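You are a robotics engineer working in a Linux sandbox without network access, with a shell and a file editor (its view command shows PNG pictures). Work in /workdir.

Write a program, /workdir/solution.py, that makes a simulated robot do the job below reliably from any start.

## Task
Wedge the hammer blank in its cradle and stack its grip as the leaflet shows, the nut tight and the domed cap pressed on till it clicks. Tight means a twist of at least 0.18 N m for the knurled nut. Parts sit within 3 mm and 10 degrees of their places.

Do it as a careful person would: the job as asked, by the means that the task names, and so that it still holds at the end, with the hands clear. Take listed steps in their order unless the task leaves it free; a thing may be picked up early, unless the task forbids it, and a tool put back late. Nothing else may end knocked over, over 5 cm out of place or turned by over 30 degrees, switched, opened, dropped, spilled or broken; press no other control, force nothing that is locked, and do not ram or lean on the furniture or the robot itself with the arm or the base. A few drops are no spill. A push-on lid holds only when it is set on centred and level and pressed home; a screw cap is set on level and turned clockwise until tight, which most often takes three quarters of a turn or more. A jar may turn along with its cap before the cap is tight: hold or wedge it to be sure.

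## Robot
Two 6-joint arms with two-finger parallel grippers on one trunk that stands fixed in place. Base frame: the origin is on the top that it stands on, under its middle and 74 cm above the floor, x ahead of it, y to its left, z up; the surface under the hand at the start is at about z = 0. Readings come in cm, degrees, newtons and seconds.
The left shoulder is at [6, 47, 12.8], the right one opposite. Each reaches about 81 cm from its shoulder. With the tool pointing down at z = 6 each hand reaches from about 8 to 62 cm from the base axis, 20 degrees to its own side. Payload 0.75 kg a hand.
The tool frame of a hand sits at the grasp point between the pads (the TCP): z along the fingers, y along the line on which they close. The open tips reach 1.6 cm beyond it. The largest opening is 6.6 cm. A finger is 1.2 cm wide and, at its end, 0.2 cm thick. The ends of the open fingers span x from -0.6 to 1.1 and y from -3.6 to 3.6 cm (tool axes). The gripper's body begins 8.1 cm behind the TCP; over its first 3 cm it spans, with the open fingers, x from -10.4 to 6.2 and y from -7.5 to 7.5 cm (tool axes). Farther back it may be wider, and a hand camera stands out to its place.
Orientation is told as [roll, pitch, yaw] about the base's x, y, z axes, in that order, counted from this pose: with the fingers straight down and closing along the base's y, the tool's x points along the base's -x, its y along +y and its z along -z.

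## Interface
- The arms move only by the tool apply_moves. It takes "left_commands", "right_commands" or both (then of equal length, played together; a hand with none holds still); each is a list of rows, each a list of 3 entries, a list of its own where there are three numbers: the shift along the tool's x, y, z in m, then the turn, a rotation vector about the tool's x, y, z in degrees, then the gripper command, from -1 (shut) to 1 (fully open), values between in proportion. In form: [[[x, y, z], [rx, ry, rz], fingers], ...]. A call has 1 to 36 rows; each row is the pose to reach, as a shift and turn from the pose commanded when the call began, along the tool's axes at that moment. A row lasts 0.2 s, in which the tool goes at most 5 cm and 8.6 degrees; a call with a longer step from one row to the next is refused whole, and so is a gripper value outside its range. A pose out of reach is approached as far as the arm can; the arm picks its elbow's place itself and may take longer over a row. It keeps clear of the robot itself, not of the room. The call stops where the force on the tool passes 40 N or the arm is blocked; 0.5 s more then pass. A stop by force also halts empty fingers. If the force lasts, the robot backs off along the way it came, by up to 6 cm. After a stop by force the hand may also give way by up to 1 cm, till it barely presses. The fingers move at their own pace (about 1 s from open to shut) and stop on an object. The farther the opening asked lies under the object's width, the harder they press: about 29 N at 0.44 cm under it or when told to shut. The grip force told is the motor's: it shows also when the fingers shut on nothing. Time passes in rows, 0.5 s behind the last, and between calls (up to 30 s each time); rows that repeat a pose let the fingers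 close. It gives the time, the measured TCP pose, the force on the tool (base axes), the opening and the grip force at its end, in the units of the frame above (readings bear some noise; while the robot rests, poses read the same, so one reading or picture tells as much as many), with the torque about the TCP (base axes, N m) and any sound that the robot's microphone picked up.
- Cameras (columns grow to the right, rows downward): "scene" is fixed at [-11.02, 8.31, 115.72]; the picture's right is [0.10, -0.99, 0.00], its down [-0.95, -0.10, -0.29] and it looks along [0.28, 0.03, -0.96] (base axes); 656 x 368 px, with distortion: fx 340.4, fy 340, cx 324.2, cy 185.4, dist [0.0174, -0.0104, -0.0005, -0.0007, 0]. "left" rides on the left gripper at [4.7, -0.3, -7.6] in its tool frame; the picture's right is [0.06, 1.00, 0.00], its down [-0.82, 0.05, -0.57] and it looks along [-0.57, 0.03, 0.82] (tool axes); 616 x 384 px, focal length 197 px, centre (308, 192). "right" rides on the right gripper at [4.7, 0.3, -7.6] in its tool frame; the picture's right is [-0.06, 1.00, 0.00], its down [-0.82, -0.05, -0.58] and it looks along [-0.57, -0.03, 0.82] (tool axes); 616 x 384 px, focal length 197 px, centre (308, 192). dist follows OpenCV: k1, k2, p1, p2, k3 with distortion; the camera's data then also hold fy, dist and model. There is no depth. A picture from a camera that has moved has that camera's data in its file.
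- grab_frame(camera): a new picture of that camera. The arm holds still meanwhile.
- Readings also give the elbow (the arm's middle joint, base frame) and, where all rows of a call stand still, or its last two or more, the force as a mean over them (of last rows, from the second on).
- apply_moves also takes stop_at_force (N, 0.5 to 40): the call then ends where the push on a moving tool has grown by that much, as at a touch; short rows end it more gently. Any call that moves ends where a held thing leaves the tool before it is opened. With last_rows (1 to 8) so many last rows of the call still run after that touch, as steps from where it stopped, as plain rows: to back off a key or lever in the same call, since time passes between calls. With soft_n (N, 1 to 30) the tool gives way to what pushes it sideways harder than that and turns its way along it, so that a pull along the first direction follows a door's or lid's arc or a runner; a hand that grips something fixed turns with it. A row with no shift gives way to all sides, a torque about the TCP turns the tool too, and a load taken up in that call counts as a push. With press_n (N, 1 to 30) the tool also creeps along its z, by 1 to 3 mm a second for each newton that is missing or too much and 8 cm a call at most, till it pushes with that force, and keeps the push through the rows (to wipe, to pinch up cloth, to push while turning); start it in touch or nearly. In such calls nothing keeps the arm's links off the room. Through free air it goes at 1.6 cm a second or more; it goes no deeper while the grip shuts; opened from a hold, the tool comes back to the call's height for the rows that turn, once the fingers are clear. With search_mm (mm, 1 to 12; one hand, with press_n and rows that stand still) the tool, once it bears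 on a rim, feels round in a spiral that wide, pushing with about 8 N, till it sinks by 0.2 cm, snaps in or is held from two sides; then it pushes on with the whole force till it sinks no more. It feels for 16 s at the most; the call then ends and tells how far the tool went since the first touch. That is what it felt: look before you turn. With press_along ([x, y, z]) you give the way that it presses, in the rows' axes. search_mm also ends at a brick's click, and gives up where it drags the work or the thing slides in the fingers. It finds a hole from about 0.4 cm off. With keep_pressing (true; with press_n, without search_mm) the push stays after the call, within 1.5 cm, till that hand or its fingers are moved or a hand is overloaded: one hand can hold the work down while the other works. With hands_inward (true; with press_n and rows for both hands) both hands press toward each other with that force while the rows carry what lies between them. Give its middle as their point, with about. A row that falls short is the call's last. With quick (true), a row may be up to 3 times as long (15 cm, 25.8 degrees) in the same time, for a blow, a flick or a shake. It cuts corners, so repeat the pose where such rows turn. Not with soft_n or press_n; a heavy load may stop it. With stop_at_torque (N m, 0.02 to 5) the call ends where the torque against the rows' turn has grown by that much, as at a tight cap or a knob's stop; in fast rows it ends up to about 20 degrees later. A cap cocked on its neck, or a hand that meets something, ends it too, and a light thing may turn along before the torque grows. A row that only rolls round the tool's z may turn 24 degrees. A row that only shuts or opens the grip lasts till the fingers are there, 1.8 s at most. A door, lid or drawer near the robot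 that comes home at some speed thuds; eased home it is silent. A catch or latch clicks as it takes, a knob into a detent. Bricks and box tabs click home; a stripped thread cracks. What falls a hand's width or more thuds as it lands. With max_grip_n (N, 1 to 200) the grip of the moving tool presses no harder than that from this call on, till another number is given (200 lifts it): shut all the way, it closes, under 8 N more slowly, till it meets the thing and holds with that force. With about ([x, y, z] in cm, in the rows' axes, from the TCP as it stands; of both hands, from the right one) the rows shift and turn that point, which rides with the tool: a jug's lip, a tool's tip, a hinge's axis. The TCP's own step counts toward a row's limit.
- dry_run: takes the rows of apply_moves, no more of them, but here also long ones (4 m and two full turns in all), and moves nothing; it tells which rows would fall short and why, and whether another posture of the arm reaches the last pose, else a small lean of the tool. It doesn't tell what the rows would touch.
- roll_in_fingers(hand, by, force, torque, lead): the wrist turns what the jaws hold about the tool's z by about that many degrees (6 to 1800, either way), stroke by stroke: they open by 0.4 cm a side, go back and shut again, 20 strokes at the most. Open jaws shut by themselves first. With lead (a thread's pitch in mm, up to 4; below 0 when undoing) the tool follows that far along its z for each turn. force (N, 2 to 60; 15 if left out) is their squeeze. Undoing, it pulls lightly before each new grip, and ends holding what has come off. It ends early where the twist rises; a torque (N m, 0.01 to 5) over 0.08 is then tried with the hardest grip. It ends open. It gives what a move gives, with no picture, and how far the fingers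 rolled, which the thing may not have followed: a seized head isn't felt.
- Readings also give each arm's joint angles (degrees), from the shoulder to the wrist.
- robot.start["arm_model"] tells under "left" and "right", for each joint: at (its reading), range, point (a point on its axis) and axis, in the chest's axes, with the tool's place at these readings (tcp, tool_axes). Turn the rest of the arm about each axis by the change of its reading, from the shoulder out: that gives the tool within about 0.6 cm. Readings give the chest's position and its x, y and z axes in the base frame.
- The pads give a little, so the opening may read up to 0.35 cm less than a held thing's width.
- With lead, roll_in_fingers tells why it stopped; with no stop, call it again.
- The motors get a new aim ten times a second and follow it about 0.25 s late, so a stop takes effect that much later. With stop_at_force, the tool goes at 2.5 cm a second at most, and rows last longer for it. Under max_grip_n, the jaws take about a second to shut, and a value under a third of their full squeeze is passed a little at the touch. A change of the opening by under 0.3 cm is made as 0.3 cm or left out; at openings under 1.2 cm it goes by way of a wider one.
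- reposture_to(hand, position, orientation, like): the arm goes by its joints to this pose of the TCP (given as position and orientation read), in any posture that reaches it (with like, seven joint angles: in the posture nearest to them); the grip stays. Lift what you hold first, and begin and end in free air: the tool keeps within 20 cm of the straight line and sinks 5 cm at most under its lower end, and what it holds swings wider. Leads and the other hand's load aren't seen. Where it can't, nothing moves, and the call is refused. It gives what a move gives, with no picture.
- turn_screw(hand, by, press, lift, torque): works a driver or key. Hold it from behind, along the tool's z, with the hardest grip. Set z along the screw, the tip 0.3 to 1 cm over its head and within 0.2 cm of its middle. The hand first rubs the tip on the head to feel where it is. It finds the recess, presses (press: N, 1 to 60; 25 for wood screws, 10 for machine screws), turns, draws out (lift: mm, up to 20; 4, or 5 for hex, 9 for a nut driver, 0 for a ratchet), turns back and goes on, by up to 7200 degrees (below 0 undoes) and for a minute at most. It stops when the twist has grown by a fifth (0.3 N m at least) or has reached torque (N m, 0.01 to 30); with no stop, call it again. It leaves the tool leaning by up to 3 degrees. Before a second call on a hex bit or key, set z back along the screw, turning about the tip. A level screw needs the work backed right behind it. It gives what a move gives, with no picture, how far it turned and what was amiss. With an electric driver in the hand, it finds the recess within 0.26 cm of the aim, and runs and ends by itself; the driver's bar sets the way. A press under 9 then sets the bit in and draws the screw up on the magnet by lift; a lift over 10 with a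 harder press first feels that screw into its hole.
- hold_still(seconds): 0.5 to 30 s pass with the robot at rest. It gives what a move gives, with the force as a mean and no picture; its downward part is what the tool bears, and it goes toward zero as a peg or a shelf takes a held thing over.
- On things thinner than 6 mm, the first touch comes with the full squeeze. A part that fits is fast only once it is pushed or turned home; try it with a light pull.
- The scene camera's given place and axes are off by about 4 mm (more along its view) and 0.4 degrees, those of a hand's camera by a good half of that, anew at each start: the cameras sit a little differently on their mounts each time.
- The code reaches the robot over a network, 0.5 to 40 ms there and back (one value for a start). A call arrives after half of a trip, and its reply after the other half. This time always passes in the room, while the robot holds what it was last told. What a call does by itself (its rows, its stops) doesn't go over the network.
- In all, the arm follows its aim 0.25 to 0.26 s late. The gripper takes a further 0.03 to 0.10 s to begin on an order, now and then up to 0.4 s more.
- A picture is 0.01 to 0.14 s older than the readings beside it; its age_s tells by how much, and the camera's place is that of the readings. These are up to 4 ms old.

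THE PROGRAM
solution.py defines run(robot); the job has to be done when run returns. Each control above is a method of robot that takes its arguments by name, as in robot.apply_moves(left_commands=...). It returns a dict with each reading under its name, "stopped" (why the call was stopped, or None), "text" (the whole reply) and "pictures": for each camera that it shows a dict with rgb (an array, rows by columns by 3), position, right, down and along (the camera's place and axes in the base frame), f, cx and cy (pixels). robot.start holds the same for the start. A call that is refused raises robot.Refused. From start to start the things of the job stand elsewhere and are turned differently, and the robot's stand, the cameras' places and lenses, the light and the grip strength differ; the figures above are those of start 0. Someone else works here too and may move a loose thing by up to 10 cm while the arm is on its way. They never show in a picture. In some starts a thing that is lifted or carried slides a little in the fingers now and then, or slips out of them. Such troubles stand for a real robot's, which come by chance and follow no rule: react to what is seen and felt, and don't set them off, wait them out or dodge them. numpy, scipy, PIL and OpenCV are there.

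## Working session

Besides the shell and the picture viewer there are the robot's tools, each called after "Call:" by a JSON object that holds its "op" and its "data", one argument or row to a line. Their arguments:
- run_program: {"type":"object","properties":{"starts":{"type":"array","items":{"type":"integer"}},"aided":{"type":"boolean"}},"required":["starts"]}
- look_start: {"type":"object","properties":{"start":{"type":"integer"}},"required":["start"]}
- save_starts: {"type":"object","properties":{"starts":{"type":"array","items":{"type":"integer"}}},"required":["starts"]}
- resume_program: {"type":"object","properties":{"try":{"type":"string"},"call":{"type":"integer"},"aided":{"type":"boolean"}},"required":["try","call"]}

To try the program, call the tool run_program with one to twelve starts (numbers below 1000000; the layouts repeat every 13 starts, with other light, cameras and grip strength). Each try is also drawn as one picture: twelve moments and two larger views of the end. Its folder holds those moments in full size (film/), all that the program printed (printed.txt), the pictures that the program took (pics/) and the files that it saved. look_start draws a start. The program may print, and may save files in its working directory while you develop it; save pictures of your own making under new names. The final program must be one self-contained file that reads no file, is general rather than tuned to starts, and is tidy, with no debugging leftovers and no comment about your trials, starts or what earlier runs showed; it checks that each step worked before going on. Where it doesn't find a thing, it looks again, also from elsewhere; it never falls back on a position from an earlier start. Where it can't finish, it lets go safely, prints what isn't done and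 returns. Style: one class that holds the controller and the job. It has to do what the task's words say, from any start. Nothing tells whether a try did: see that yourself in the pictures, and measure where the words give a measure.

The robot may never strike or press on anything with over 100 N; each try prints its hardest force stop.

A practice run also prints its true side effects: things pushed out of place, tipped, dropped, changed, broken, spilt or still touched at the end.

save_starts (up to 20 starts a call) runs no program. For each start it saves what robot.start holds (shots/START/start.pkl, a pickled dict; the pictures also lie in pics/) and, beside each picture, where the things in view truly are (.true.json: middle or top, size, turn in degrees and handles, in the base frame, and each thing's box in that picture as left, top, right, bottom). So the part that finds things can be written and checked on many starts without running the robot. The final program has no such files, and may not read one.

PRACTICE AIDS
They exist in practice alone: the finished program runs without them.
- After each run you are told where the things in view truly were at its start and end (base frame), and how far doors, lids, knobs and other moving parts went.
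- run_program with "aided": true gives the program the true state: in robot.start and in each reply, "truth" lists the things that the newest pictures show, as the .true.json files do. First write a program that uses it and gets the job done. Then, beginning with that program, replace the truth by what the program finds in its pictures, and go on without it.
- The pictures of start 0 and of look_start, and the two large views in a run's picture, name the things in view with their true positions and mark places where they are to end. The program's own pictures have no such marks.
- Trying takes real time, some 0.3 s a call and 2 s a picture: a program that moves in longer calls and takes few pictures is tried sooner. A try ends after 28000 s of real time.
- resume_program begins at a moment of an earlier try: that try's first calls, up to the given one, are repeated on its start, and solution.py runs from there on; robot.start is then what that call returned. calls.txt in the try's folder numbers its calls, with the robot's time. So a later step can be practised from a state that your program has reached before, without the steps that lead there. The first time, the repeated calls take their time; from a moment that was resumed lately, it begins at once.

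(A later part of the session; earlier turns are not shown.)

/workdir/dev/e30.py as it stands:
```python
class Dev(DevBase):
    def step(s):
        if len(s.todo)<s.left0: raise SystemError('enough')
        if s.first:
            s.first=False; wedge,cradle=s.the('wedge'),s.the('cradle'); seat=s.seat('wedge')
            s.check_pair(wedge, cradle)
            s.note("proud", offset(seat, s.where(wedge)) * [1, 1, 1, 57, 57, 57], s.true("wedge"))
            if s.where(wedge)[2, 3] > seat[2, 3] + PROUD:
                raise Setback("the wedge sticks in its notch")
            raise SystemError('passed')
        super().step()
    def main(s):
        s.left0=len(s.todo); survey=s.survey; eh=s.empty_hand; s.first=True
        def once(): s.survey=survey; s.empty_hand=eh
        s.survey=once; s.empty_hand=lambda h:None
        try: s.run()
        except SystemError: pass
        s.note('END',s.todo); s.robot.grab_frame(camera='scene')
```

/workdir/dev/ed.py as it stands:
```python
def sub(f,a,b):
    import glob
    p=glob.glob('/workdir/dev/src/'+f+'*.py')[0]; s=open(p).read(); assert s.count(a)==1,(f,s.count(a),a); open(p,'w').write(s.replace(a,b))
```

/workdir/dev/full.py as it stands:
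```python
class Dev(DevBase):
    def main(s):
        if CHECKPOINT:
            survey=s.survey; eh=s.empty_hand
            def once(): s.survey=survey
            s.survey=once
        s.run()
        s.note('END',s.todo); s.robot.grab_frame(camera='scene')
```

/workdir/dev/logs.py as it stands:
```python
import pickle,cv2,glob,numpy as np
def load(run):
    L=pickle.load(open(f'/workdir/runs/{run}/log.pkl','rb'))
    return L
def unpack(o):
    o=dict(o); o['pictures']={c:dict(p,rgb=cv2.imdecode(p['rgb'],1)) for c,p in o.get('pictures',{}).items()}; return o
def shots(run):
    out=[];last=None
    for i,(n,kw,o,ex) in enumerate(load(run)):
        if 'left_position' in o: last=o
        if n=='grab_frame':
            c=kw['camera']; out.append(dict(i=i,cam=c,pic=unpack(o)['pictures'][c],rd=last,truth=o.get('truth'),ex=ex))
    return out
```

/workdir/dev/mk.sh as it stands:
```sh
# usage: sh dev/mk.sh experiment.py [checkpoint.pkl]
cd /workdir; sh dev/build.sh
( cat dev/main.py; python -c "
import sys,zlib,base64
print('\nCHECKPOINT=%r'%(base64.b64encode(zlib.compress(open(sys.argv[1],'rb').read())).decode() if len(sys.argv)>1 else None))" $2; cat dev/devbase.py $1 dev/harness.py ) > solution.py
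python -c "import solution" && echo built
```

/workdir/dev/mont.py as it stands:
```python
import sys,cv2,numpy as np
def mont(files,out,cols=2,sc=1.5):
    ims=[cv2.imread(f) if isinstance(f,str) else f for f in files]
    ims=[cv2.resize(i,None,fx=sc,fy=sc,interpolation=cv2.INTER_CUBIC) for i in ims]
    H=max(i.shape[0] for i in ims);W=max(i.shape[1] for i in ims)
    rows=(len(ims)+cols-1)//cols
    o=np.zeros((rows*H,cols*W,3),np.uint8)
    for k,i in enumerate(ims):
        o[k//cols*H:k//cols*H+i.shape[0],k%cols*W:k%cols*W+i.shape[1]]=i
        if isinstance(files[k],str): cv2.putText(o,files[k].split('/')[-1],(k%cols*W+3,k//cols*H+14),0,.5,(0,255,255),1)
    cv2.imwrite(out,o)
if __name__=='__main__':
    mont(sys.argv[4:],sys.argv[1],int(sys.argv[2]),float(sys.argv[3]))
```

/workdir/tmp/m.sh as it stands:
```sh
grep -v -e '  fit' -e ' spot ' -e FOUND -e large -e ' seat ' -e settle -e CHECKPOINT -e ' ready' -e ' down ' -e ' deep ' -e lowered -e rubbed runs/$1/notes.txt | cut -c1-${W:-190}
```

Call:
{"op": "resume_program", "data": {
  "try": "056_start147",
  "call": 323,
  "aided": true
}}

```text
start 147: the program ran to its end; ended at 846 s after 108 calls; force stops 0; side effects: none; picture: runs/059_start147/film.png
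truly, at the start (base frame, cm): forged hammer blank middle [27.2, 24.1, 9.4], turned -89.0 degrees; oak wedge middle [28.5, -13.6, 2.3], turned -110.0 degrees; brass guard middle [7.3, -32.8, 0.4], turned -115.0 degrees; horn spacer middle [11.7, 9.7, 0.5], turned -113.0 degrees; fiber spacer middle [20.7, -22.4, 0.4], turned -110.0 degrees; leather washer middle [26.8, 40.1, 0.6], turned -124.0 degrees; leather washer middle [5.9, -19.9, 0.6], turned -70.0 degrees; bone ring middle [7.1, 29.0, 0.6], turned -79.0 degrees; leather washer middle [13.8, -33.1, 0.6], turned -60.0 degrees; leather washer middle [5.2, 8.9, 0.6], turned -134.0 degrees; fiber spacer middle [11.8, 29.6, 0.4], turned -92.0 degrees; horn spacer middle [17.8, -15.5, 0.5], turned -94.0 degrees; steel pommel middle [17.6, 28.2, 0.5], turned -94.0 degrees; knurled nut middle [3.1, -14.6, 0.6], turned -92.0 degrees; mug middle [49.0, -44.5, 4.8], turned -99.0 degrees; leaflet middle [45.1, 19.3, 13.3], turned -90.0 degrees
truly, at the end (base frame, cm): forged hammer blank middle [18.0, 3.0, 10.2], turned -90.0 degrees; oak wedge middle [20.1, 3.0, 3.1], turned 89.0 degrees; brass guard middle [18.0, 3.0, 6.7], turned 90.0 degrees; horn spacer middle [17.9, 2.9, 7.6], turned -90.0 degrees; fiber spacer middle [18.0, 3.0, 8.5], turned -91.0 degrees; leather washer middle [18.0, 2.9, 13.9], turned -90.0 degrees; leather washer middle [18.0, 3.0, 10.5], turned -89.0 degrees; bone ring middle [18.0, 2.9, 11.7], turned 90.0 degrees; leather washer middle [18.0, 2.9, 12.8], turned 90.0 degrees; leather washer middle [18.0, 2.9, 9.4], turned -89.0 degrees; fiber spacer middle [18.0, 2.9, 14.9], turned 90.0 degrees; horn spacer middle [17.8, -15.5, 0.5], turned -94.0 degrees; steel pommel middle [17.6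, 28.2, 0.5], turned -94.0 degrees; knurled nut middle [3.1, -14.6, 0.6], turned -92.0 degrees; domed cap middle [19.9, -27.2, 0.8], turned -65.0 degrees; leaflet middle [45.1, 19.3, 13.3], turned -90.0 degrees
Setback: the fiber is not where it was.
Setback: enough.
calls 108 real 335 cpu 66
```

```bash
cd /workdir && sh tmp/m.sh 059_start147
```

```text
353 640s lean 1393.44 1531.48 [0. 0. 0. 0. 0. 0.]
353 640s cradle top fiber 6.69 [22.19  7.47  2.76] 1.00
355 670s trip fiber left bench 1.54
361 682s width fiber 2.48 2.92
372 707s trip fiber left berth 0.71
374 713s SETBACK the fiber is not where it was
403 775s lean 1409.91 1549.71 [0. 0. 0. 0. 0. 0.]
403 775s cradle top fiber -1.07 [19.23  1.53  5.03] -0.00
405 804s trip fiber left berth 1.05
407 810s recognise fiber 7.22 [-0.97 -0.81  1.51  7.26  0.28 -0.58 -1.54 -0.68 -4.92]
413 819s width fiber 2.48 2.60
430 845s confirm fiber True [0.02 0.06 0.07] [([18.0, 3.0, 8.5], -91.0, [3.2, 2.6, 0.8]), ([18.0, 2.9, 14.9], 90.0, [3.2, 2.6, 0.8])]
430 845s END ['horn', 'pommel', 'nut', 'cap']
```

```bash
cd /workdir && awk '$1>=355 && $1<=374' runs/059_start147/notes.txt | grep -v -e "fit [nlchp]" | cut -c1-170; BASE=323 python dev/pics.py 059_start147 4 1.5 200,420,90,310 357-374
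```

```text
355 670s trip fiber left bench 1.54
357 677s   fit fiber 0.76 86 4 [-0.12  0.05  0.12] [-6.97 -0.05  3.72]
358 679s settle [-0.14 -0.11  0.01] 0.33 [-0.23  0.21 -0.37  0.02  0.24 -0.01]
359 679s   fit fiber 0.77 93 2 [ 0.03 -0.04 -0.09] [-0.5   0.1   0.75]
360 681s settle [ 0.04 -0.08  0.04] 0.39 [ 0.03 -0.1   0.05 -0.07 -0.27  0.23]
361 682s width fiber 2.48 2.92
363 684s   fit fiber 0.65 73 17 [ 0.36 -0.31  0.17] [-1.99  6.29  0.56]
366 697s   fit fiber 0.51 73 5 [ 0.11 -0.12 -0.14] [-0.61  0.57 -0.35]
372 707s trip fiber left berth 0.71
374 713s   fit fiber 0.40 86 5 [-0.31  0.14  0.11] [-0.   -0.   -8.65]
374 713s SETBACK the fiber is not where it was
```

View /workdir/tmp/a.png

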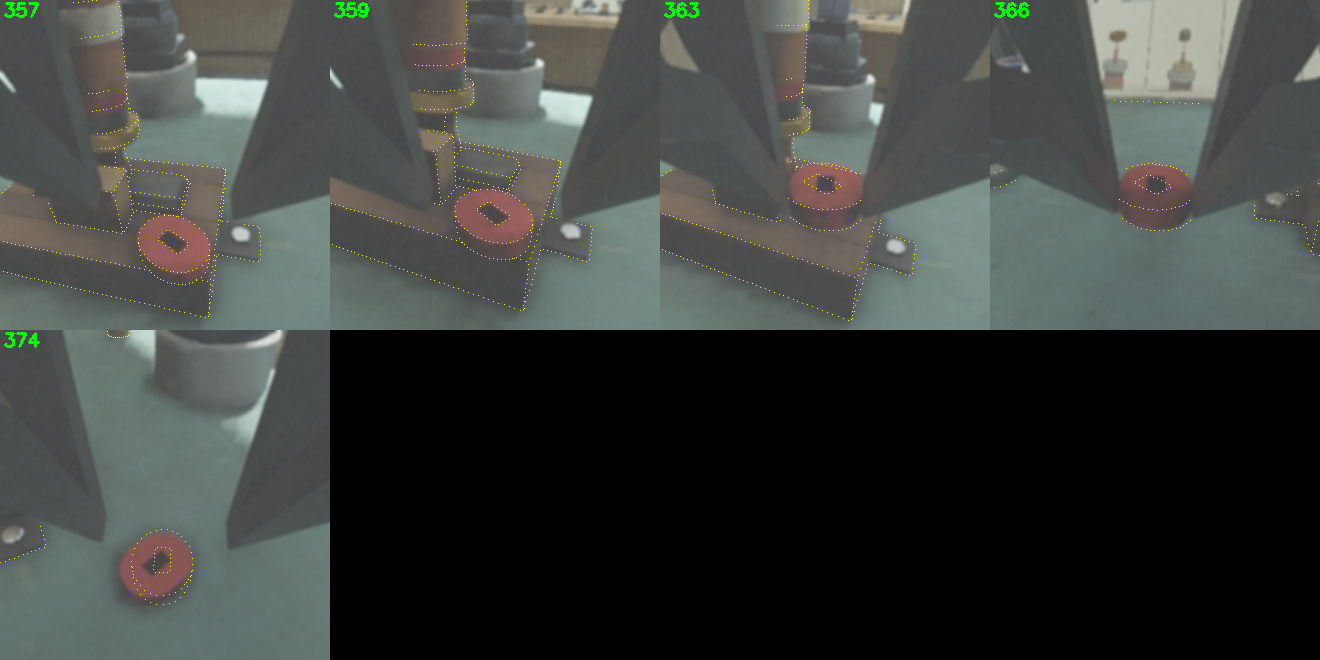

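```bash
cd /workdir && python - <<'E'
import re,glob
minor={"guard":3.0,"horn":2.6,"fiber":2.6,"leather":2.73,"bone":2.95,"pommel":3.2}
for f in sorted(glob.glob('/workdir/runs/04[2-9]*/notes.txt')+glob.glob('/workdir/runs/05*/notes.txt')):
    ls=[l for l in open(f) if re.search(r' (width|SETBACK|confirm) ',l)]
    for i,l in enumerate(ls):
        w=l.split()
        if w[2]=='width' and w[3] in minor and float(w[5])>minor[w[3]]+0.02:
            print(f.split('/')[-2],w[0],w[3],'open-minor %.2f'%(float(w[4])-minor[w[3]]),'grasp-minor %.2f'%(float(w[5])-minor[w[3]]),'->',' '.join(ls[i+1].split()[2:9]) if i+1<len(ls) else '')
E
awk '$1>=440 && $1<=600' runs/056_start143/notes.txt | grep -e twist -e SETBACK -e STOP -e "fit nut" -e SLID -e confirm -e trip -e width | cut -c1-150 | sed -n 1,200p | awk 'NR<=4 || NR>22' | head -70
```

```text
042_start80 111 guard open-minor 0.05 grasp-minor 0.08 -> width guard 2.89 3.00
042_start81 310 leather open-minor -0.02 grasp-minor 0.05 -> width leather 2.59 2.73
042_start81 355 fiber open-minor -0.02 grasp-minor 0.04 -> width fiber 2.49 2.60
042_start84 180 guard open-minor -0.12 grasp-minor 0.08 -> width guard 2.90 3.00
042_start84 224 horn open-minor 0.48 grasp-minor 0.60 -> width horn 2.47 2.60
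042_start84 494 fiber open-minor -0.03 grasp-minor 0.04 -> width fiber 2.47 2.60
042_start86 151 guard open-minor 0.01 grasp-minor 0.08 -> width guard 2.90 3.00
042_start87 586 fiber open-minor 0.50 grasp-minor 0.56 -> width fiber 2.48 2.60
042_start87 647 fiber open-minor 0.47 grasp-minor 0.60 -> width fiber 2.48 2.60
044_start66 459 leather open-minor -0.03 grasp-minor 0.05 -> SETBACK no grasp brings the cap to
047_start112 136 guard open-minor 0.04 grasp-minor 0.08 -> width guard 2.88 3.00
047_start113 205 bone open-minor 0.17 grasp-minor 0.18 -> width bone 2.78 2.95
047_start113 297 fiber open-minor 0.50 grasp-minor 0.56 -> width fiber 2.50 2.60
047_start114 106 guard open-minor 0.86 grasp-minor 0.94 -> width guard 2.90 3.00
047_start115 291 fiber open-minor -0.05 grasp-minor 0.04 -> width fiber 2.48 2.60
047_start116 289 bone open-minor 0.52 grasp-minor 0.65 -> SETBACK the fingers met something beside the
047_start116 491 pommel open-minor 0.69 grasp-minor 0.80 -> width pommel 3.09 3.20
047_start118 282 bone open-minor 0.52 grasp-minor 0.65 -> width bone 2.75 2.95
047_start119 86 guard open-minor -3.00 grasp-minor 0.28 -> SETBACK the fingers did not close on
047_start119 148 guard open-minor -0.03 grasp-minor 0.08 -> width guard 2.90 3.00
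047_start120 124 guard open-minor 0.89 grasp-minor 0.94 -> width guard 2.90 3.00
047_start120 317 leather open-minor 0.17 grasp-minor 0.20 -> width leather 2.58 2.73
047_start120 358 fiber open-minor -0.02 grasp-minor 0.04 -> width fiber 2.49 2.60
049_start123 87 guard open-minor -0.11 grasp-minor 0.08 -> width guard 2.89 3.00
049_start123 131 horn open-minor 0.51 grasp-minor 0.60 -> width horn 2.48 2.60
049_start123 305 leather open-minor 0.16 grasp-minor 0.20 -> width leather 2.59 2.73
049_start123 371 fiber open-minor -0.01 grasp-minor 0.04 -> width fiber 2.48 2.60
049_start123 433 fiber open-minor 0.51 grasp-minor 0.60 -> width fiber 2.48 2.60
049_start125 134 guard open-minor 0.00 grasp-minor 0.08 -> width guard 2.89 3.00
049_start126 218 bone open-minor 0.14 grasp-minor 0.18 -> width bone 2.78 2.95
049_start126 310 fiber open-minor 0.47 grasp-minor 0.56 -> width fiber 2.47 2.60
049_start127 108 guard open-minor 0.88 grasp-minor 1.00 -> width guard 2.89 3.00
049_start128 327 fiber open-minor -0.05 grasp-minor 0.04 -> width fiber 2.48 2.60
049_start129 345 pommel open-minor 0.71 grasp-minor 0.80 -> width pommel 3.12 3.20
051_start131 260 bone open-minor 0.52 grasp-minor 0.65 -> width bone 2.77 2.95
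051_start133 271 leather open-minor 0.16 grasp-minor 0.20 -> width leather 2.57 2.73
051_start133 317 fiber open-minor 0.00 grasp-minor 0.04 -> width fiber 2.50 2.60
051_start134 119 guard open-minor 0.88 grasp-minor 1.00 -> width guard 2.90 3.00
051_start136 90 guard open-minor 0.00 grasp-minor 0.08 -> width guard 2.93 3.00
051_start136 134 horn open-minor 0.48 grasp-minor 0.60 -> width horn 2.51 2.60
051_start136 336 fiber open-minor -0.02 grasp-minor 0.04 -> width fiber 2.51 2.60
051_start138 187 guard open-minor -3.00 grasp-minor 0.28 -> SETBACK the fingers did not close on
051_start139 214 bone open-minor -0.06 grasp-minor 0.05 -> width bone 2.77 2.95
051_start139 303 fiber open-minor 0.48 grasp-minor 0.56 -> width fiber 2.46 2.60
051_start140 117 guard open-minor 0.86 grasp-minor 0.94 -> width guard 2.90 3.00
053_start134 354 leather open-minor -0.03 grasp-minor 0.05 -> width leather 2.58 2.73
054_start138 152 guard open-minor 0.02 grasp-minor 0.08 -> width guard 2.90 3.00
055_start138 225 guard open-minor -0.04 grasp-minor 0.08 -> width guard 2.90 3.00
056_start141 289 fiber open-minor -0.02 grasp-minor 0.04 -> width fiber 2.48 2.60
056_start142 405 pommel open-minor 0.68 grasp-minor 0.80 -> width pommel 3.10 3.20
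056_start144 248 bone open-minor 0.52 grasp-minor 0.65 -> width bone 2.76 2.95
056_start145 83 guard open-minor 0.00 grasp-minor 0.08 -> width guard 2.90 3.00
056_start146 299 leather open-minor -0.03 grasp-minor 0.05 -> width leather 2.58 2.73
056_start146 339 fiber open-minor -0.02 grasp-minor 0.04 -> width fiber 2.49 2.60
056_start149 114 guard open-minor -0.12 grasp-minor 0.08 -> width guard 2.88 3.00
056_start149 160 horn open-minor 0.32 grasp-minor 0.32 -> width horn 2.48 2.60
056_start149 355 fiber open-minor -0.04 grasp-minor 0.04 -> width fiber 2.48 2.60
056_start151 98 guard open-minor 0.88 grasp-minor 0.94 -> width guard 2.90 3.00
059_start147 361 fiber open-minor -0.12 grasp-minor 0.32 -> SETBACK the fiber is not where it
440 775s   fit nut 0.75 109 1 [0.04 0.01 0.03] [-0.05 -0.11  0.18]
444 783s twist 0.22 False 11.56 [([18.0, 8.0, 17.8], -151.0, [2.7, 2.7, 1.2])]
447 785s   fit nut 0.75 109 0 [-0.01  0.02 -0.01] [ 0.04 -0.09 -0.22]
452 794s twist 0.22 False 11.73 [([18.0, 8.0, 17.8], -154.0, [2.7, 2.7, 1.2])]
506 872s   fit nut 0.76 109 1 [ 0.06 -0.01  0.01] [-0.05 -0.02  0.02]
510 879s twist 0.20 False 11.42 [([18.0, 8.0, 17.8], -159.0, [2.7, 2.7, 1.2])]
513 881s   fit nut 0.80 109 0 [ 0.02  0.02 -0.04] [-0.04 -0.07 -0.35]
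515 886s twist 0.20 False 11.34 [([18.0, 8.0, 17.8], -160.0, [2.7, 2.7, 1.2])]
518 889s   fit nut 0.75 109 1 [-0.02 -0.05  0.01] [-0.02 -0.06  0.01]
520 894s twist 0.20 False 11.44 [([18.0, 8.0, 17.8], -160.0, [2.7, 2.7, 1.2])]
522 897s SETBACK the nut does not get tight
551 955s   fit nut 0.50 38 0 [0.07 0.12 0.02] [-0.38  0.13 -0.23]
553 968s trip nut right bench 2.45
555 972s   fit nut 0.18 81 4 [-0.13 -0.42  0.16] [ 2.64 -1.04 -0.32]
555 972s SETBACK the nut is not where it was
584 1031s   fit nut 0.82 62 3 [-0.18  0.02 -0.02] [-0.02 -0.32  0.05]
584 1031s   fit nut 0.78 64 5 [ 0.23  0.02 -0.17] [-0.01  0.29 -0.02]
584 1031s   fit nut 0.84 59 4 [-0.08 -0.05  0.19] [ 0.06 -0.36 -0.12]
584 1031s   fit nut none
588 1055s   fit nut 0.79 63 4 [0.16 0.   0.12] [-0.1   0.19  0.14]
593 1063s STOP stopped in row 6 (left hand): the held thing left the tool; the commanded pose is now the measured one
594 1063s SETBACK a move of the left arm was refused (row 1 steps farther than a row can; nothing moved)
```

```bash
cd /workdir && awk '$1>=360' runs/056_start143/notes.txt | grep -e twist -e SETBACK -e STOP -e confirm -e trip -e " seat " -e CHECK | sed 's/\[(\[18.0, 8.0, //; s/, \[2.7, 2.7, 1.2\])\]//' | cut -c1-130; python - <<'E'
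import sys;sys.path.insert(0,'/workdir/dev')
from viz import *
L=load('056_start143')
for c in list(range(440,461))+list(range(589,595)):
    n,kw,o,ex=L[c]
    if n!='apply_moves' or 'refused' in o: continue
    h='left' if 'left_commands' in kw else 'right'
    print(c,h,len(kw[h+'_commands']),kw.get('stop_at_torque'),o[h+'_position'],o[h+'_moment'],o[h+'_grip_width'],o[h+'_grip_force'],o[h+'_joint angles'][-1])
E
```

```text
364 622s confirm pommel True [-0.04  0.01  0.01] 16.7], -89.0, [4.0, 3.2, 1.0])]
364 622s CHECKPOINT 13nut
366 625s trip nut left berth 0.81
392 670s twist 0.10 False 154.41 18.4], 170.0
397 684s twist 0.10 False 154.27 18.3], -138.0
402 697s twist 0.10 False 154.69 18.3], -89.0
410 712s twist 0.10 False 154.74 18.2], -34.0
416 728s twist 0.10 False 154.49 18.1], 17.0
421 742s twist 0.10 False 154.22 18.0], 68.0
427 756s STOP stopped in row 14 (left hand): the torque grew by the amount asked; the commanded pose is now the measured one
427 756s twist 0.10 True 102.33 17.9], 119.0
432 764s twist 0.23 False 10.78 17.9], -130.0
437 772s twist 0.22 False 10.85 17.8], -148.0
444 783s twist 0.22 False 11.56 17.8], -151.0
452 794s twist 0.22 False 11.73 17.8], -154.0
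458 803s twist 0.22 False 11.87 17.8], -155.0
466 814s twist 0.21 False 11.53 17.8], -154.0
472 823s twist 0.21 False 11.42 17.8], -156.0
478 832s twist 0.21 False 11.66 17.8], -157.0
483 839s twist 0.21 False 11.31 17.8], -157.0
488 846s twist 0.21 False 11.32 17.8], -157.0
493 854s twist 0.21 False 11.39 17.8], -158.0
498 861s twist 0.20 False 11.44 17.8], -158.0
503 870s twist 0.20 False 11.38 17.8], -159.0
510 879s twist 0.20 False 11.42 17.8], -159.0
515 886s twist 0.20 False 11.34 17.8], -160.0
520 894s twist 0.20 False 11.44 17.8], -160.0
522 897s SETBACK the nut does not get tight
551 955s seat nut [-4.65 -2.37  5.18 -4.1  -3.11  3.58 -4.31  4.64  3.45  3.92  3.44  3.34]
551 955s CHECKPOINT 13nut
553 968s trip nut right bench 2.45
555 972s SETBACK the nut is not where it was
584 1031s seat nut [-3.3  -2.46  4.94 -4.47 -3.05  2.9   4.21  5.18  4.05  4.34  3.51  3.25]
584 1031s CHECKPOINT 13nut
593 1063s STOP stopped in row 6 (left hand): the held thing left the tool; the commanded pose is now the measured one
594 1063s SETBACK a move of the left arm was refused (row 1 steps farther than a row can; nothing moved)
623 1122s seat nut [-4.59 -2.43  3.68  1.75 -3.16  3.89  4.74  4.72  4.06  4.07  5.4   4.04]
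623 1122s CHECKPOINT 13nut
632 1153s STOP stopped in row 3 (left hand): the torque grew by the amount asked; the commanded pose is now the measured one
632 1153s twist 0.10 True -149.48 [([17.9, 8.0, 17.8], -175.0
637 1162s twist 0.23 False 11.85 [([18.1, 8.0, 17.8], -175.0
642 1169s twist 0.22 False 11.26 17.8], -176.0
650 1181s twist 0.22 False 11.56 17.8], -177.0
656 1189s twist 0.22 False 11.47 17.8], -178.0
662 1198s twist 0.22 False 11.37 17.8], -179.0
668 1208s twist 0.21 False 11.44 17.8], -179.0
673 1214s STOP stopped in row 6 (left hand): the torque grew by the amount asked; the commanded pose is now the measured one
673 1214s twist 0.21 True 7.08 17.8], 180.0
678 1221s STOP stopped in row 8 (left hand): the torque grew by the amount asked; the commanded pose is now the measured one
678 1221s twist 0.21 True 10.12 17.8], 180.0
681 1225s confirm nut True [0.04 0.01 0.02] 17.8], 179.0
681 1225s CHECKPOINT 14cap
684 1231s trip cap right berth 1.34
709 1268s confirm cap True [-0.01  0.03  0.23] 19.5], -6.0, [1.6, 1.6, 1.6])]
441 left 3 None [17.52, 7.82, 19.52] [-0.02, 0.06, 0.02] 3.55 0.0 12.8
442 left 3 None [17.4, 7.71, 19.37] [0.04, 0.02, 0.12] 3.55 0.0 12.2
443 left 2 None [17.42, 7.75, 19.44] [-0.06, -0.11, 0.1] 2.59 22.5 12.2
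444 left 9 0.221 [17.55, 7.77, 19.47] [0.01, 0.15, 0.22] 2.54 23.5 -11.6
445 left 2 None [17.57, 7.75, 19.48] [0.05, -0.08, 0.12] 3.54 0.1 -11.8
446 left 5 None [17.5, 7.8, 19.54] [-0.04, -0.06, -0.05] 3.54 0.1 10.9
448 left 3 None [17.63, 7.72, 19.6] [-0.03, 0.07, -0.05] 3.54 0.1 11.4
449 left 3 None [17.51, 7.76, 19.6] [0.03, 0.1, -0.07] 3.54 0.2 10.9
450 left 3 None [17.48, 7.83, 19.4] [0.07, 0.02, 0.02] 3.54 0.0 11.1
451 left 2 None [17.5, 7.83, 19.41] [-0.15, 0.04, 0.0] 2.59 23.3 11.1
452 left 9 0.219 [17.55, 7.9, 19.46] [-0.08, 0.05, 0.24] 2.53 22.9 -11.7
453 left 2 None [17.58, 7.81, 19.56] [0.02, 0.08, 0.08] 3.54 0.1 -11.9
454 left 5 None [17.64, 7.76, 19.58] [0.01, -0.06, -0.08] 3.54 0.0 11.3
456 left 3 None [17.57, 7.88, 19.48] [-0.06, -0.01, -0.09] 3.54 0.1 11.4
457 left 2 None [17.52, 7.87, 19.49] [-0.11, 0.05, -0.02] 2.58 23.4 11.5
458 left 9 0.217 [17.63, 7.92, 19.59] [0.25, -0.05, -0.02] 2.38 23.3 -12.0
459 left 2 None [17.6, 7.75, 19.59] [0.09, 0.01, 0.08] 3.47 0.0 -12.1
460 left 5 None [17.58, 7.83, 19.62] [-0.01, -0.09, -0.11] 3.47 0.0 11.5
589 left 8 None [17.58, 7.84, 19.16] [0.06, -0.02, -0.03] 3.28 0.1 153.4
590 left 3 None [17.44, 7.5, 19.55] [-0.06, 0.04, -0.01] 3.28 0.0 154.3
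591 left 3 None [17.41, 7.64, 19.36] [0.02, 0.06, 0.01] 3.28 0.1 154.3
592 left 2 None [17.44, 7.64, 19.36] [0.12, -0.05, 0.21] 2.59 22.9 154.0
593 left 19 0.1 [17.02, 7.74, 19.41] [-0.04, -0.04, 0.09] 0.0 17.9 64.0
```

```bash
cd /workdir && python - <<'E'
import sys; sys.path.insert(0,'/workdir/dev')
from ed import sub
sub('e_','''                    aims = batch[np.argmin(gaps) + 1:] + aims
''','''                    aims = [] if options else batch[np.argmin(gaps) + 1:] + aims
''')
sub('h_','''np.linspace(0.225, 0.195, 16)''','''np.linspace(0.225, 0.19, 28)''')
E
grep -e SETBACK -e FOUND -e STOP -e " trip " -e CHECKP runs/056_start149/notes.txt | awk '$1<30 || $1>370' | cut -c1-330; grep -e " spot " runs/056_start149/notes.txt | awk '$1<30' | cut -c1-120
```

```text
29 58s FOUND cradle(18.2,-2.2) leaflet(32.8,11.8) chart(34.6,-23.3) blank(26.0,13.7) wedge(16.5,-20.5) guard(2.7,-33.6) horn(7.9,4.3) fiber(6.6,-20.9) fiber(8.0,33.6) leather(20.7,32.9) leather(16.4,17.4) leather(14.5,-14.3) leather(8.8,-30.8) bone(1.5,19.1) pommel(16.3,25.9) nut(6.7,-8.7) cap(29.4,-21.5) MISSING 1
388 703s CHECKPOINT 11horn
388 703s SETBACK the horn was not found
417 762s FOUND cradle(18.2,-2.2) leaflet(32.8,11.8) chart(34.6,-23.3) blank*(18.2,-2.2) wedge*(20.3,-2.4) horn(20.6,-26.3) pommel(16.3,25.8) nut(6.8,-8.7) cap(29.4,-21.4) MISSING 0
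417 762s CHECKPOINT 11horn
419 782s trip horn right berth 0.81
442 817s CHECKPOINT 12pommel
445 824s trip pommel left berth 0.80
472 865s CHECKPOINT 13nut
475 875s trip nut right berth 0.98
477 880s SETBACK the nut is not where it was
506 940s FOUND cradle(18.2,-2.2) leaflet(32.8,11.8) chart(34.6,-23.3) blank*(18.2,-2.2) wedge*(20.3,-2.4) nut(9.1,-1.2) cap(29.4,-21.4) MISSING 0
506 940s CHECKPOINT 13nut
510 967s trip nut left room -0.69
518 992s SETBACK the nut had to be drawn clear first
547 1052s FOUND cradle(18.2,-2.2) leaflet(32.8,11.8) chart(34.6,-23.3) blank*(18.2,-2.2) wedge*(20.3,-2.4) nut(10.1,5.0) cap(29.4,-21.5) MISSING 0
547 1052s CHECKPOINT 13nut
549 1071s trip nut right berth 0.95
623 1228s STOP stopped in row 5 (right hand): the torque grew by the amount asked; the commanded pose is now the measured one
636 1246s STOP stopped in row 4 (right hand): the torque grew by the amount asked; the commanded pose is now the measured one
641 1251s STOP stopped in row 4 (right hand): the torque grew by the amount asked; the commanded pose is now the measured one
644 1254s CHECKPOINT 14cap
646 1259s trip cap right berth 0.83
29 58s spot [ 6.75 -8.7   0.  ] 0.33401355 3 [ 0.99  4.31 -1.26 -0.55  0.9  -1.08 -0.74  6.67 -2.13]
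29 58s spot [16.35 17.4   0.  ] 0.31444633 3 [ 1.84  2.75  0.51  1.47  8.7   2.    0.01  1.38 -1.04]
29 58s spot [  6.6  -20.85   0.  ] 0.31209683 3 [-0.51  0.25  2.27  7.82  2.25 -0.57 -0.72 -0.42 -2.38]
29 58s spot [ 1.5 19.2  0. ] 0.30986756 3 [1.39 5.59 1.24 1.67 3.16 7.7  6.13 2.11 0.95]
29 58s spot [ 14.4  -14.25   0.  ] 0.3034702 3 [ 1.93  2.47  0.4   1.3   8.38  2.   -0.06  1.41 -3.13]
29 58s spot [ 8.1 33.6  0. ] 0.2979253 1 [ 2.41  0.26  2.75  8.5   1.92  0.76 -0.37 -0.12 -2.82]
29 58s spot [16.35 26.1   0.  ] 0.29787335 3 [ 2.18  5.05  0.67  1.22  1.45  4.82  8.28  1.34 -0.71]
29 58s spot [7.95 4.2  0.  ] 0.29328412 3 [1.92 3.01 6.96 5.21 4.93 3.54 3.31 5.3  4.56]
29 58s spot [  8.85 -30.9    0.  ] 0.29278654 3 [ 1.9   3.17  2.09  2.64  8.07  1.9   0.12  2.21 -1.81]
29 58s spot [20.7 33.   0. ] 0.28675124 3 [ 1.71  3.03  0.92  2.17  8.94  1.45  0.39  1.2  -2.06]
29 58s spot [ 20.4 -26.4   0. ] 0.27961144 3 [0.66 2.46 3.88 3.34 3.44 2.09 2.04 1.82 1.25]
29 58s spot [ 29.55 -21.6    0.  ] 0.2574984 3 [-1.22  1.32  2.46  1.32  0.85  1.41  1.22  2.28  7.19]
29 58s spot [  2.7  -33.75   0.  ] 0.25450283 1 [1.68 4.86 0.07 0.09 1.02 4.59 6.69 1.17 0.41]
29 58s spot [ 16.8 -20.7   0. ] 0.2316494 3 [ 8.03  1.8  -1.89 -0.95  1.28 -1.22 -0.98  0.34 -3.99]
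29 58s spot [ 41.1 -49.5   0. ] 0.1102587 2 [-3.37 -1.49 -1.18 -2.71 -2.24 -1.62 -2.91 -1.73 -0.9 ]
29 58s spot [ 41.85 -46.65   0.  ] 0.09099282 1 [-0.33 -0.43 -0.36 -1.69 -1.74 -0.57 -0.48 -0.63  2.07]
29 58s spot [ 16.35 -51.45   0.  ] 0.08188986 1 [-1.86 -1.44 -1.37 -2.11 -2.29 -0.95 -1.25 -0.81  0.8 ]
29 58s spot [20.7   4.95  0.  ] 0.07778496 3 [ 2.15 -0.44  2.2  -1.24 -1.21 -0.52 -0.78 -0.64  1.16]
29 58s spot [20.55 -9.45  0.  ] 0.07473157 3 [ 0.03  1.04  1.89  0.6  -0.63  0.13  0.28 -0.47  1.33]
29 58s spot [ 10.35 -36.9    0.  ] 0.0730096 1 [ 0.73 -0.09  3.1   0.33  0.1  -0.39  0.44  1.01  2.4 ]
29 58s spot [4.35 7.05 0.  ] 0.06797509 3 [0.71 2.25 0.9  0.65 0.14 2.04 1.95 1.56 3.65]
29 58s spot [16.05 -9.45  0.  ] 0.06546391 3 [ 0.75  0.63  2.72  0.22  0.74 -0.3  -0.23 -0.73  2.96]
29 58s spot [ 20.55 -26.4    0.  ] 0.30169708 3 [0.91 2.43 3.76 3.23 3.53 1.95 1.61 1.97 1.25]
29 58s spot [ 18.15 -21.45   0.  ] 0.11197605 3 [ 0.45 -0.72  1.18 -0.16  0.81 -0.46 -1.25  0.29 -0.15]
29 58s spot [ 41.1 -49.5   0. ] 0.1102587 2 [-3.48 -2.74 -1.22 -3.08 -2.46 -1.89 -2.28 -2.07 -0.77]
29 58s spot [  2.55 -36.75   0.  ] 0.105641045 1 [0.58 1.75 1.64 1.27 1.05 2.36 1.85 1.41 1.88]
29 58s spot [ 41.85 -46.65   0.  ] 0.09099282 1 [-0.49  0.07 -0.26 -1.66 -1.81 -0.65 -0.92 -0.63  1.87]
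29 58s spot [ 16.35 -51.3    0.  ] 0.08226778 1 [-1.89 -1.62 -0.25 -2.03 -2.01 -0.96 -1.65 -0.91  0.84]
29 58s spot [ 10.35 -36.9    0.  ] 0.07823977 1 [ 0.1  -0.36  3.23  0.36  0.03 -0.48  0.33  1.02  2.67]
29 58s spot [20.4 -9.6  0. ] 0.077695295 3 [ 0.02 -0.6   2.03 -1.22  0.6  -0.55  0.51 -1.03  1.33]
29 58s spot [20.7   4.95  0.  ] 0.07707314 3 [2.29 1.45 3.24 0.22 0.36 0.77 1.43 0.17 1.36]
```

```bash
cd /workdir && python dev/cpat.py 056_start149 98 && sed -i "s/            s.check_pair(wedge, cradle)/            s.slide('left',s.tool('left'),free=False); s.check_pair(wedge, cradle)/" dev/e30.py && sh dev/mk.sh dev/e30.py tmp/cp.pkl
```

```text
/workdir/runs/056_start149/cp_01wedge_76.pkl [('wedge', 'left')] {'left': 0.0, 'right': 6.6}
built
```

Call:
{"op": "resume_program", "data": {
  "try": "056_start149",
  "call": 98,
  "aided": true
}}

```text
start 149: the program ran to its end; ended at 403 s after 66 calls; force stops 0; side effects: none; picture: runs/060_start149/film.png
truly, at the start (base frame, cm): forged hammer blank middle [25.6, 14.0, 9.4], turned -68.0 degrees; oak wedge middle [16.4, -20.3, 2.3], turned -130.0 degrees; brass guard middle [2.7, -33.5, 0.4], turned -121.0 degrees; horn spacer middle [7.7, 4.5, 0.5], turned -52.0 degrees; fiber spacer middle [6.5, -20.8, 0.4], turned -124.0 degrees; leather washer middle [20.3, 33.2, 0.6], turned -92.0 degrees; leather washer middle [14.4, -14.1, 0.6], turned -35.0 degrees; bone ring middle [1.1, 19.2, 0.6], turned -65.0 degrees; leather washer middle [8.8, -30.6, 0.6], turned -81.0 degrees; leather washer middle [16.1, 17.6, 0.6], turned -130.0 degrees; fiber spacer middle [7.6, 33.8, 0.4], turned -94.0 degrees; horn spacer middle [20.5, -26.1, 0.5], turned -79.0 degrees; steel pommel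 middle [15.9, 26.1, 0.5], turned -115.0 degrees; knurled nut middle [6.5, -8.6, 0.6], turned -86.0 degrees; domed cap middle [29.3, -21.2, 0.8], turned -109.0 degrees; leaflet middle [42.5, 11.1, 13.3], turned -96.0 degrees
truly, at the end (base frame, cm): forged hammer blank middle [18.0, -2.1, 10.2], turned -90.0 degrees; oak wedge middle [20.1, -2.0, 3.1], turned -92.0 degrees; brass guard middle [2.7, -33.5, 0.4], turned -121.0 degrees; horn spacer middle [7.7, 4.5, 0.5], turned -52.0 degrees; fiber spacer middle [6.5, -20.8, 0.4], turned -124.0 degrees; leather washer middle [20.3, 33.2, 0.6], turned -92.0 degrees; leather washer middle [14.4, -14.1, 0.6], turned -35.0 degrees; bone ring middle [1.1, 19.2, 0.6], turned -65.0 degrees; leather washer middle [8.8, -30.6, 0.6], turned -81.0 degrees; leather washer middle [16.1, 17.6, 0.6], turned -130.0 degrees; fiber spacer middle [7.6, 33.8, 0.4], turned -94.0 degrees; horn spacer middle [20.5, -26.1, 0.5], turned -79.0 degrees; steel pommel middle [15.9, 26.1, 0.5], turned -115.0 degrees; knurled nut middle [6.5, -8.6, 0.6], turned -86.0 degrees; domed cap middle [29.3, -21.2, 0.8], turned -109.0 degrees; leaflet middle [42.5, 11.1, 13.3], turned -96.0 degrees
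Setback: the wedge sticks in its notch.
Setback: enough.
calls 66 real 271 cpu 66
```

```bash
cd /workdir && sh tmp/m.sh 060_start149
```

```text
100 238s SLID wedge 0.47 0.95 [-0.47 -0.06  0.71] [-1.07 -3.76  0.11]
100 238s proud [-0.13  0.13  0.63 -1.38 -4.97  0.76] [([20.2, -1.7, 4.0], -89.0, [3.6, 1.6, 4.6])]
100 238s SETBACK the wedge sticks in its notch
139 323s lean 1303.84 1434.36 [0. 0. 0. 0. 0. 0.]
139 323s cradle top wedge 0.59 [19.5  -7.87  2.77] 1.00
141 355s trip wedge left berth 2.20
143 361s recognise wedge 9.00 [ 9.    0.99 -1.   -0.68  1.73 -1.96 -1.9  -0.16 -1.96]
147 368s width wedge 1.48 1.56
160 400s proud [-0.03 -0.1  -0.02 -0.32  0.04 -0.02] [([20.2, -2.1, 3.1], -90.0, [3.6, 1.6, 4.6])]
163 403s confirm wedge True [-0.01  0.01  0.02] [([20.1, -2.0, 3.1], -92.0, [3.6, 1.6, 4.6])]
163 403s END ['guard', 'horn', 'fiber', 'leather', 'leather', 'bone', 'leather', 'leather', 'fiber', 'horn', 'pommel', 'nut', 'cap']
```

```bash
cd /workdir && sh dev/mk.sh dev/full.py && cp -r dev/src tmp/src_061
```

```text
built
```

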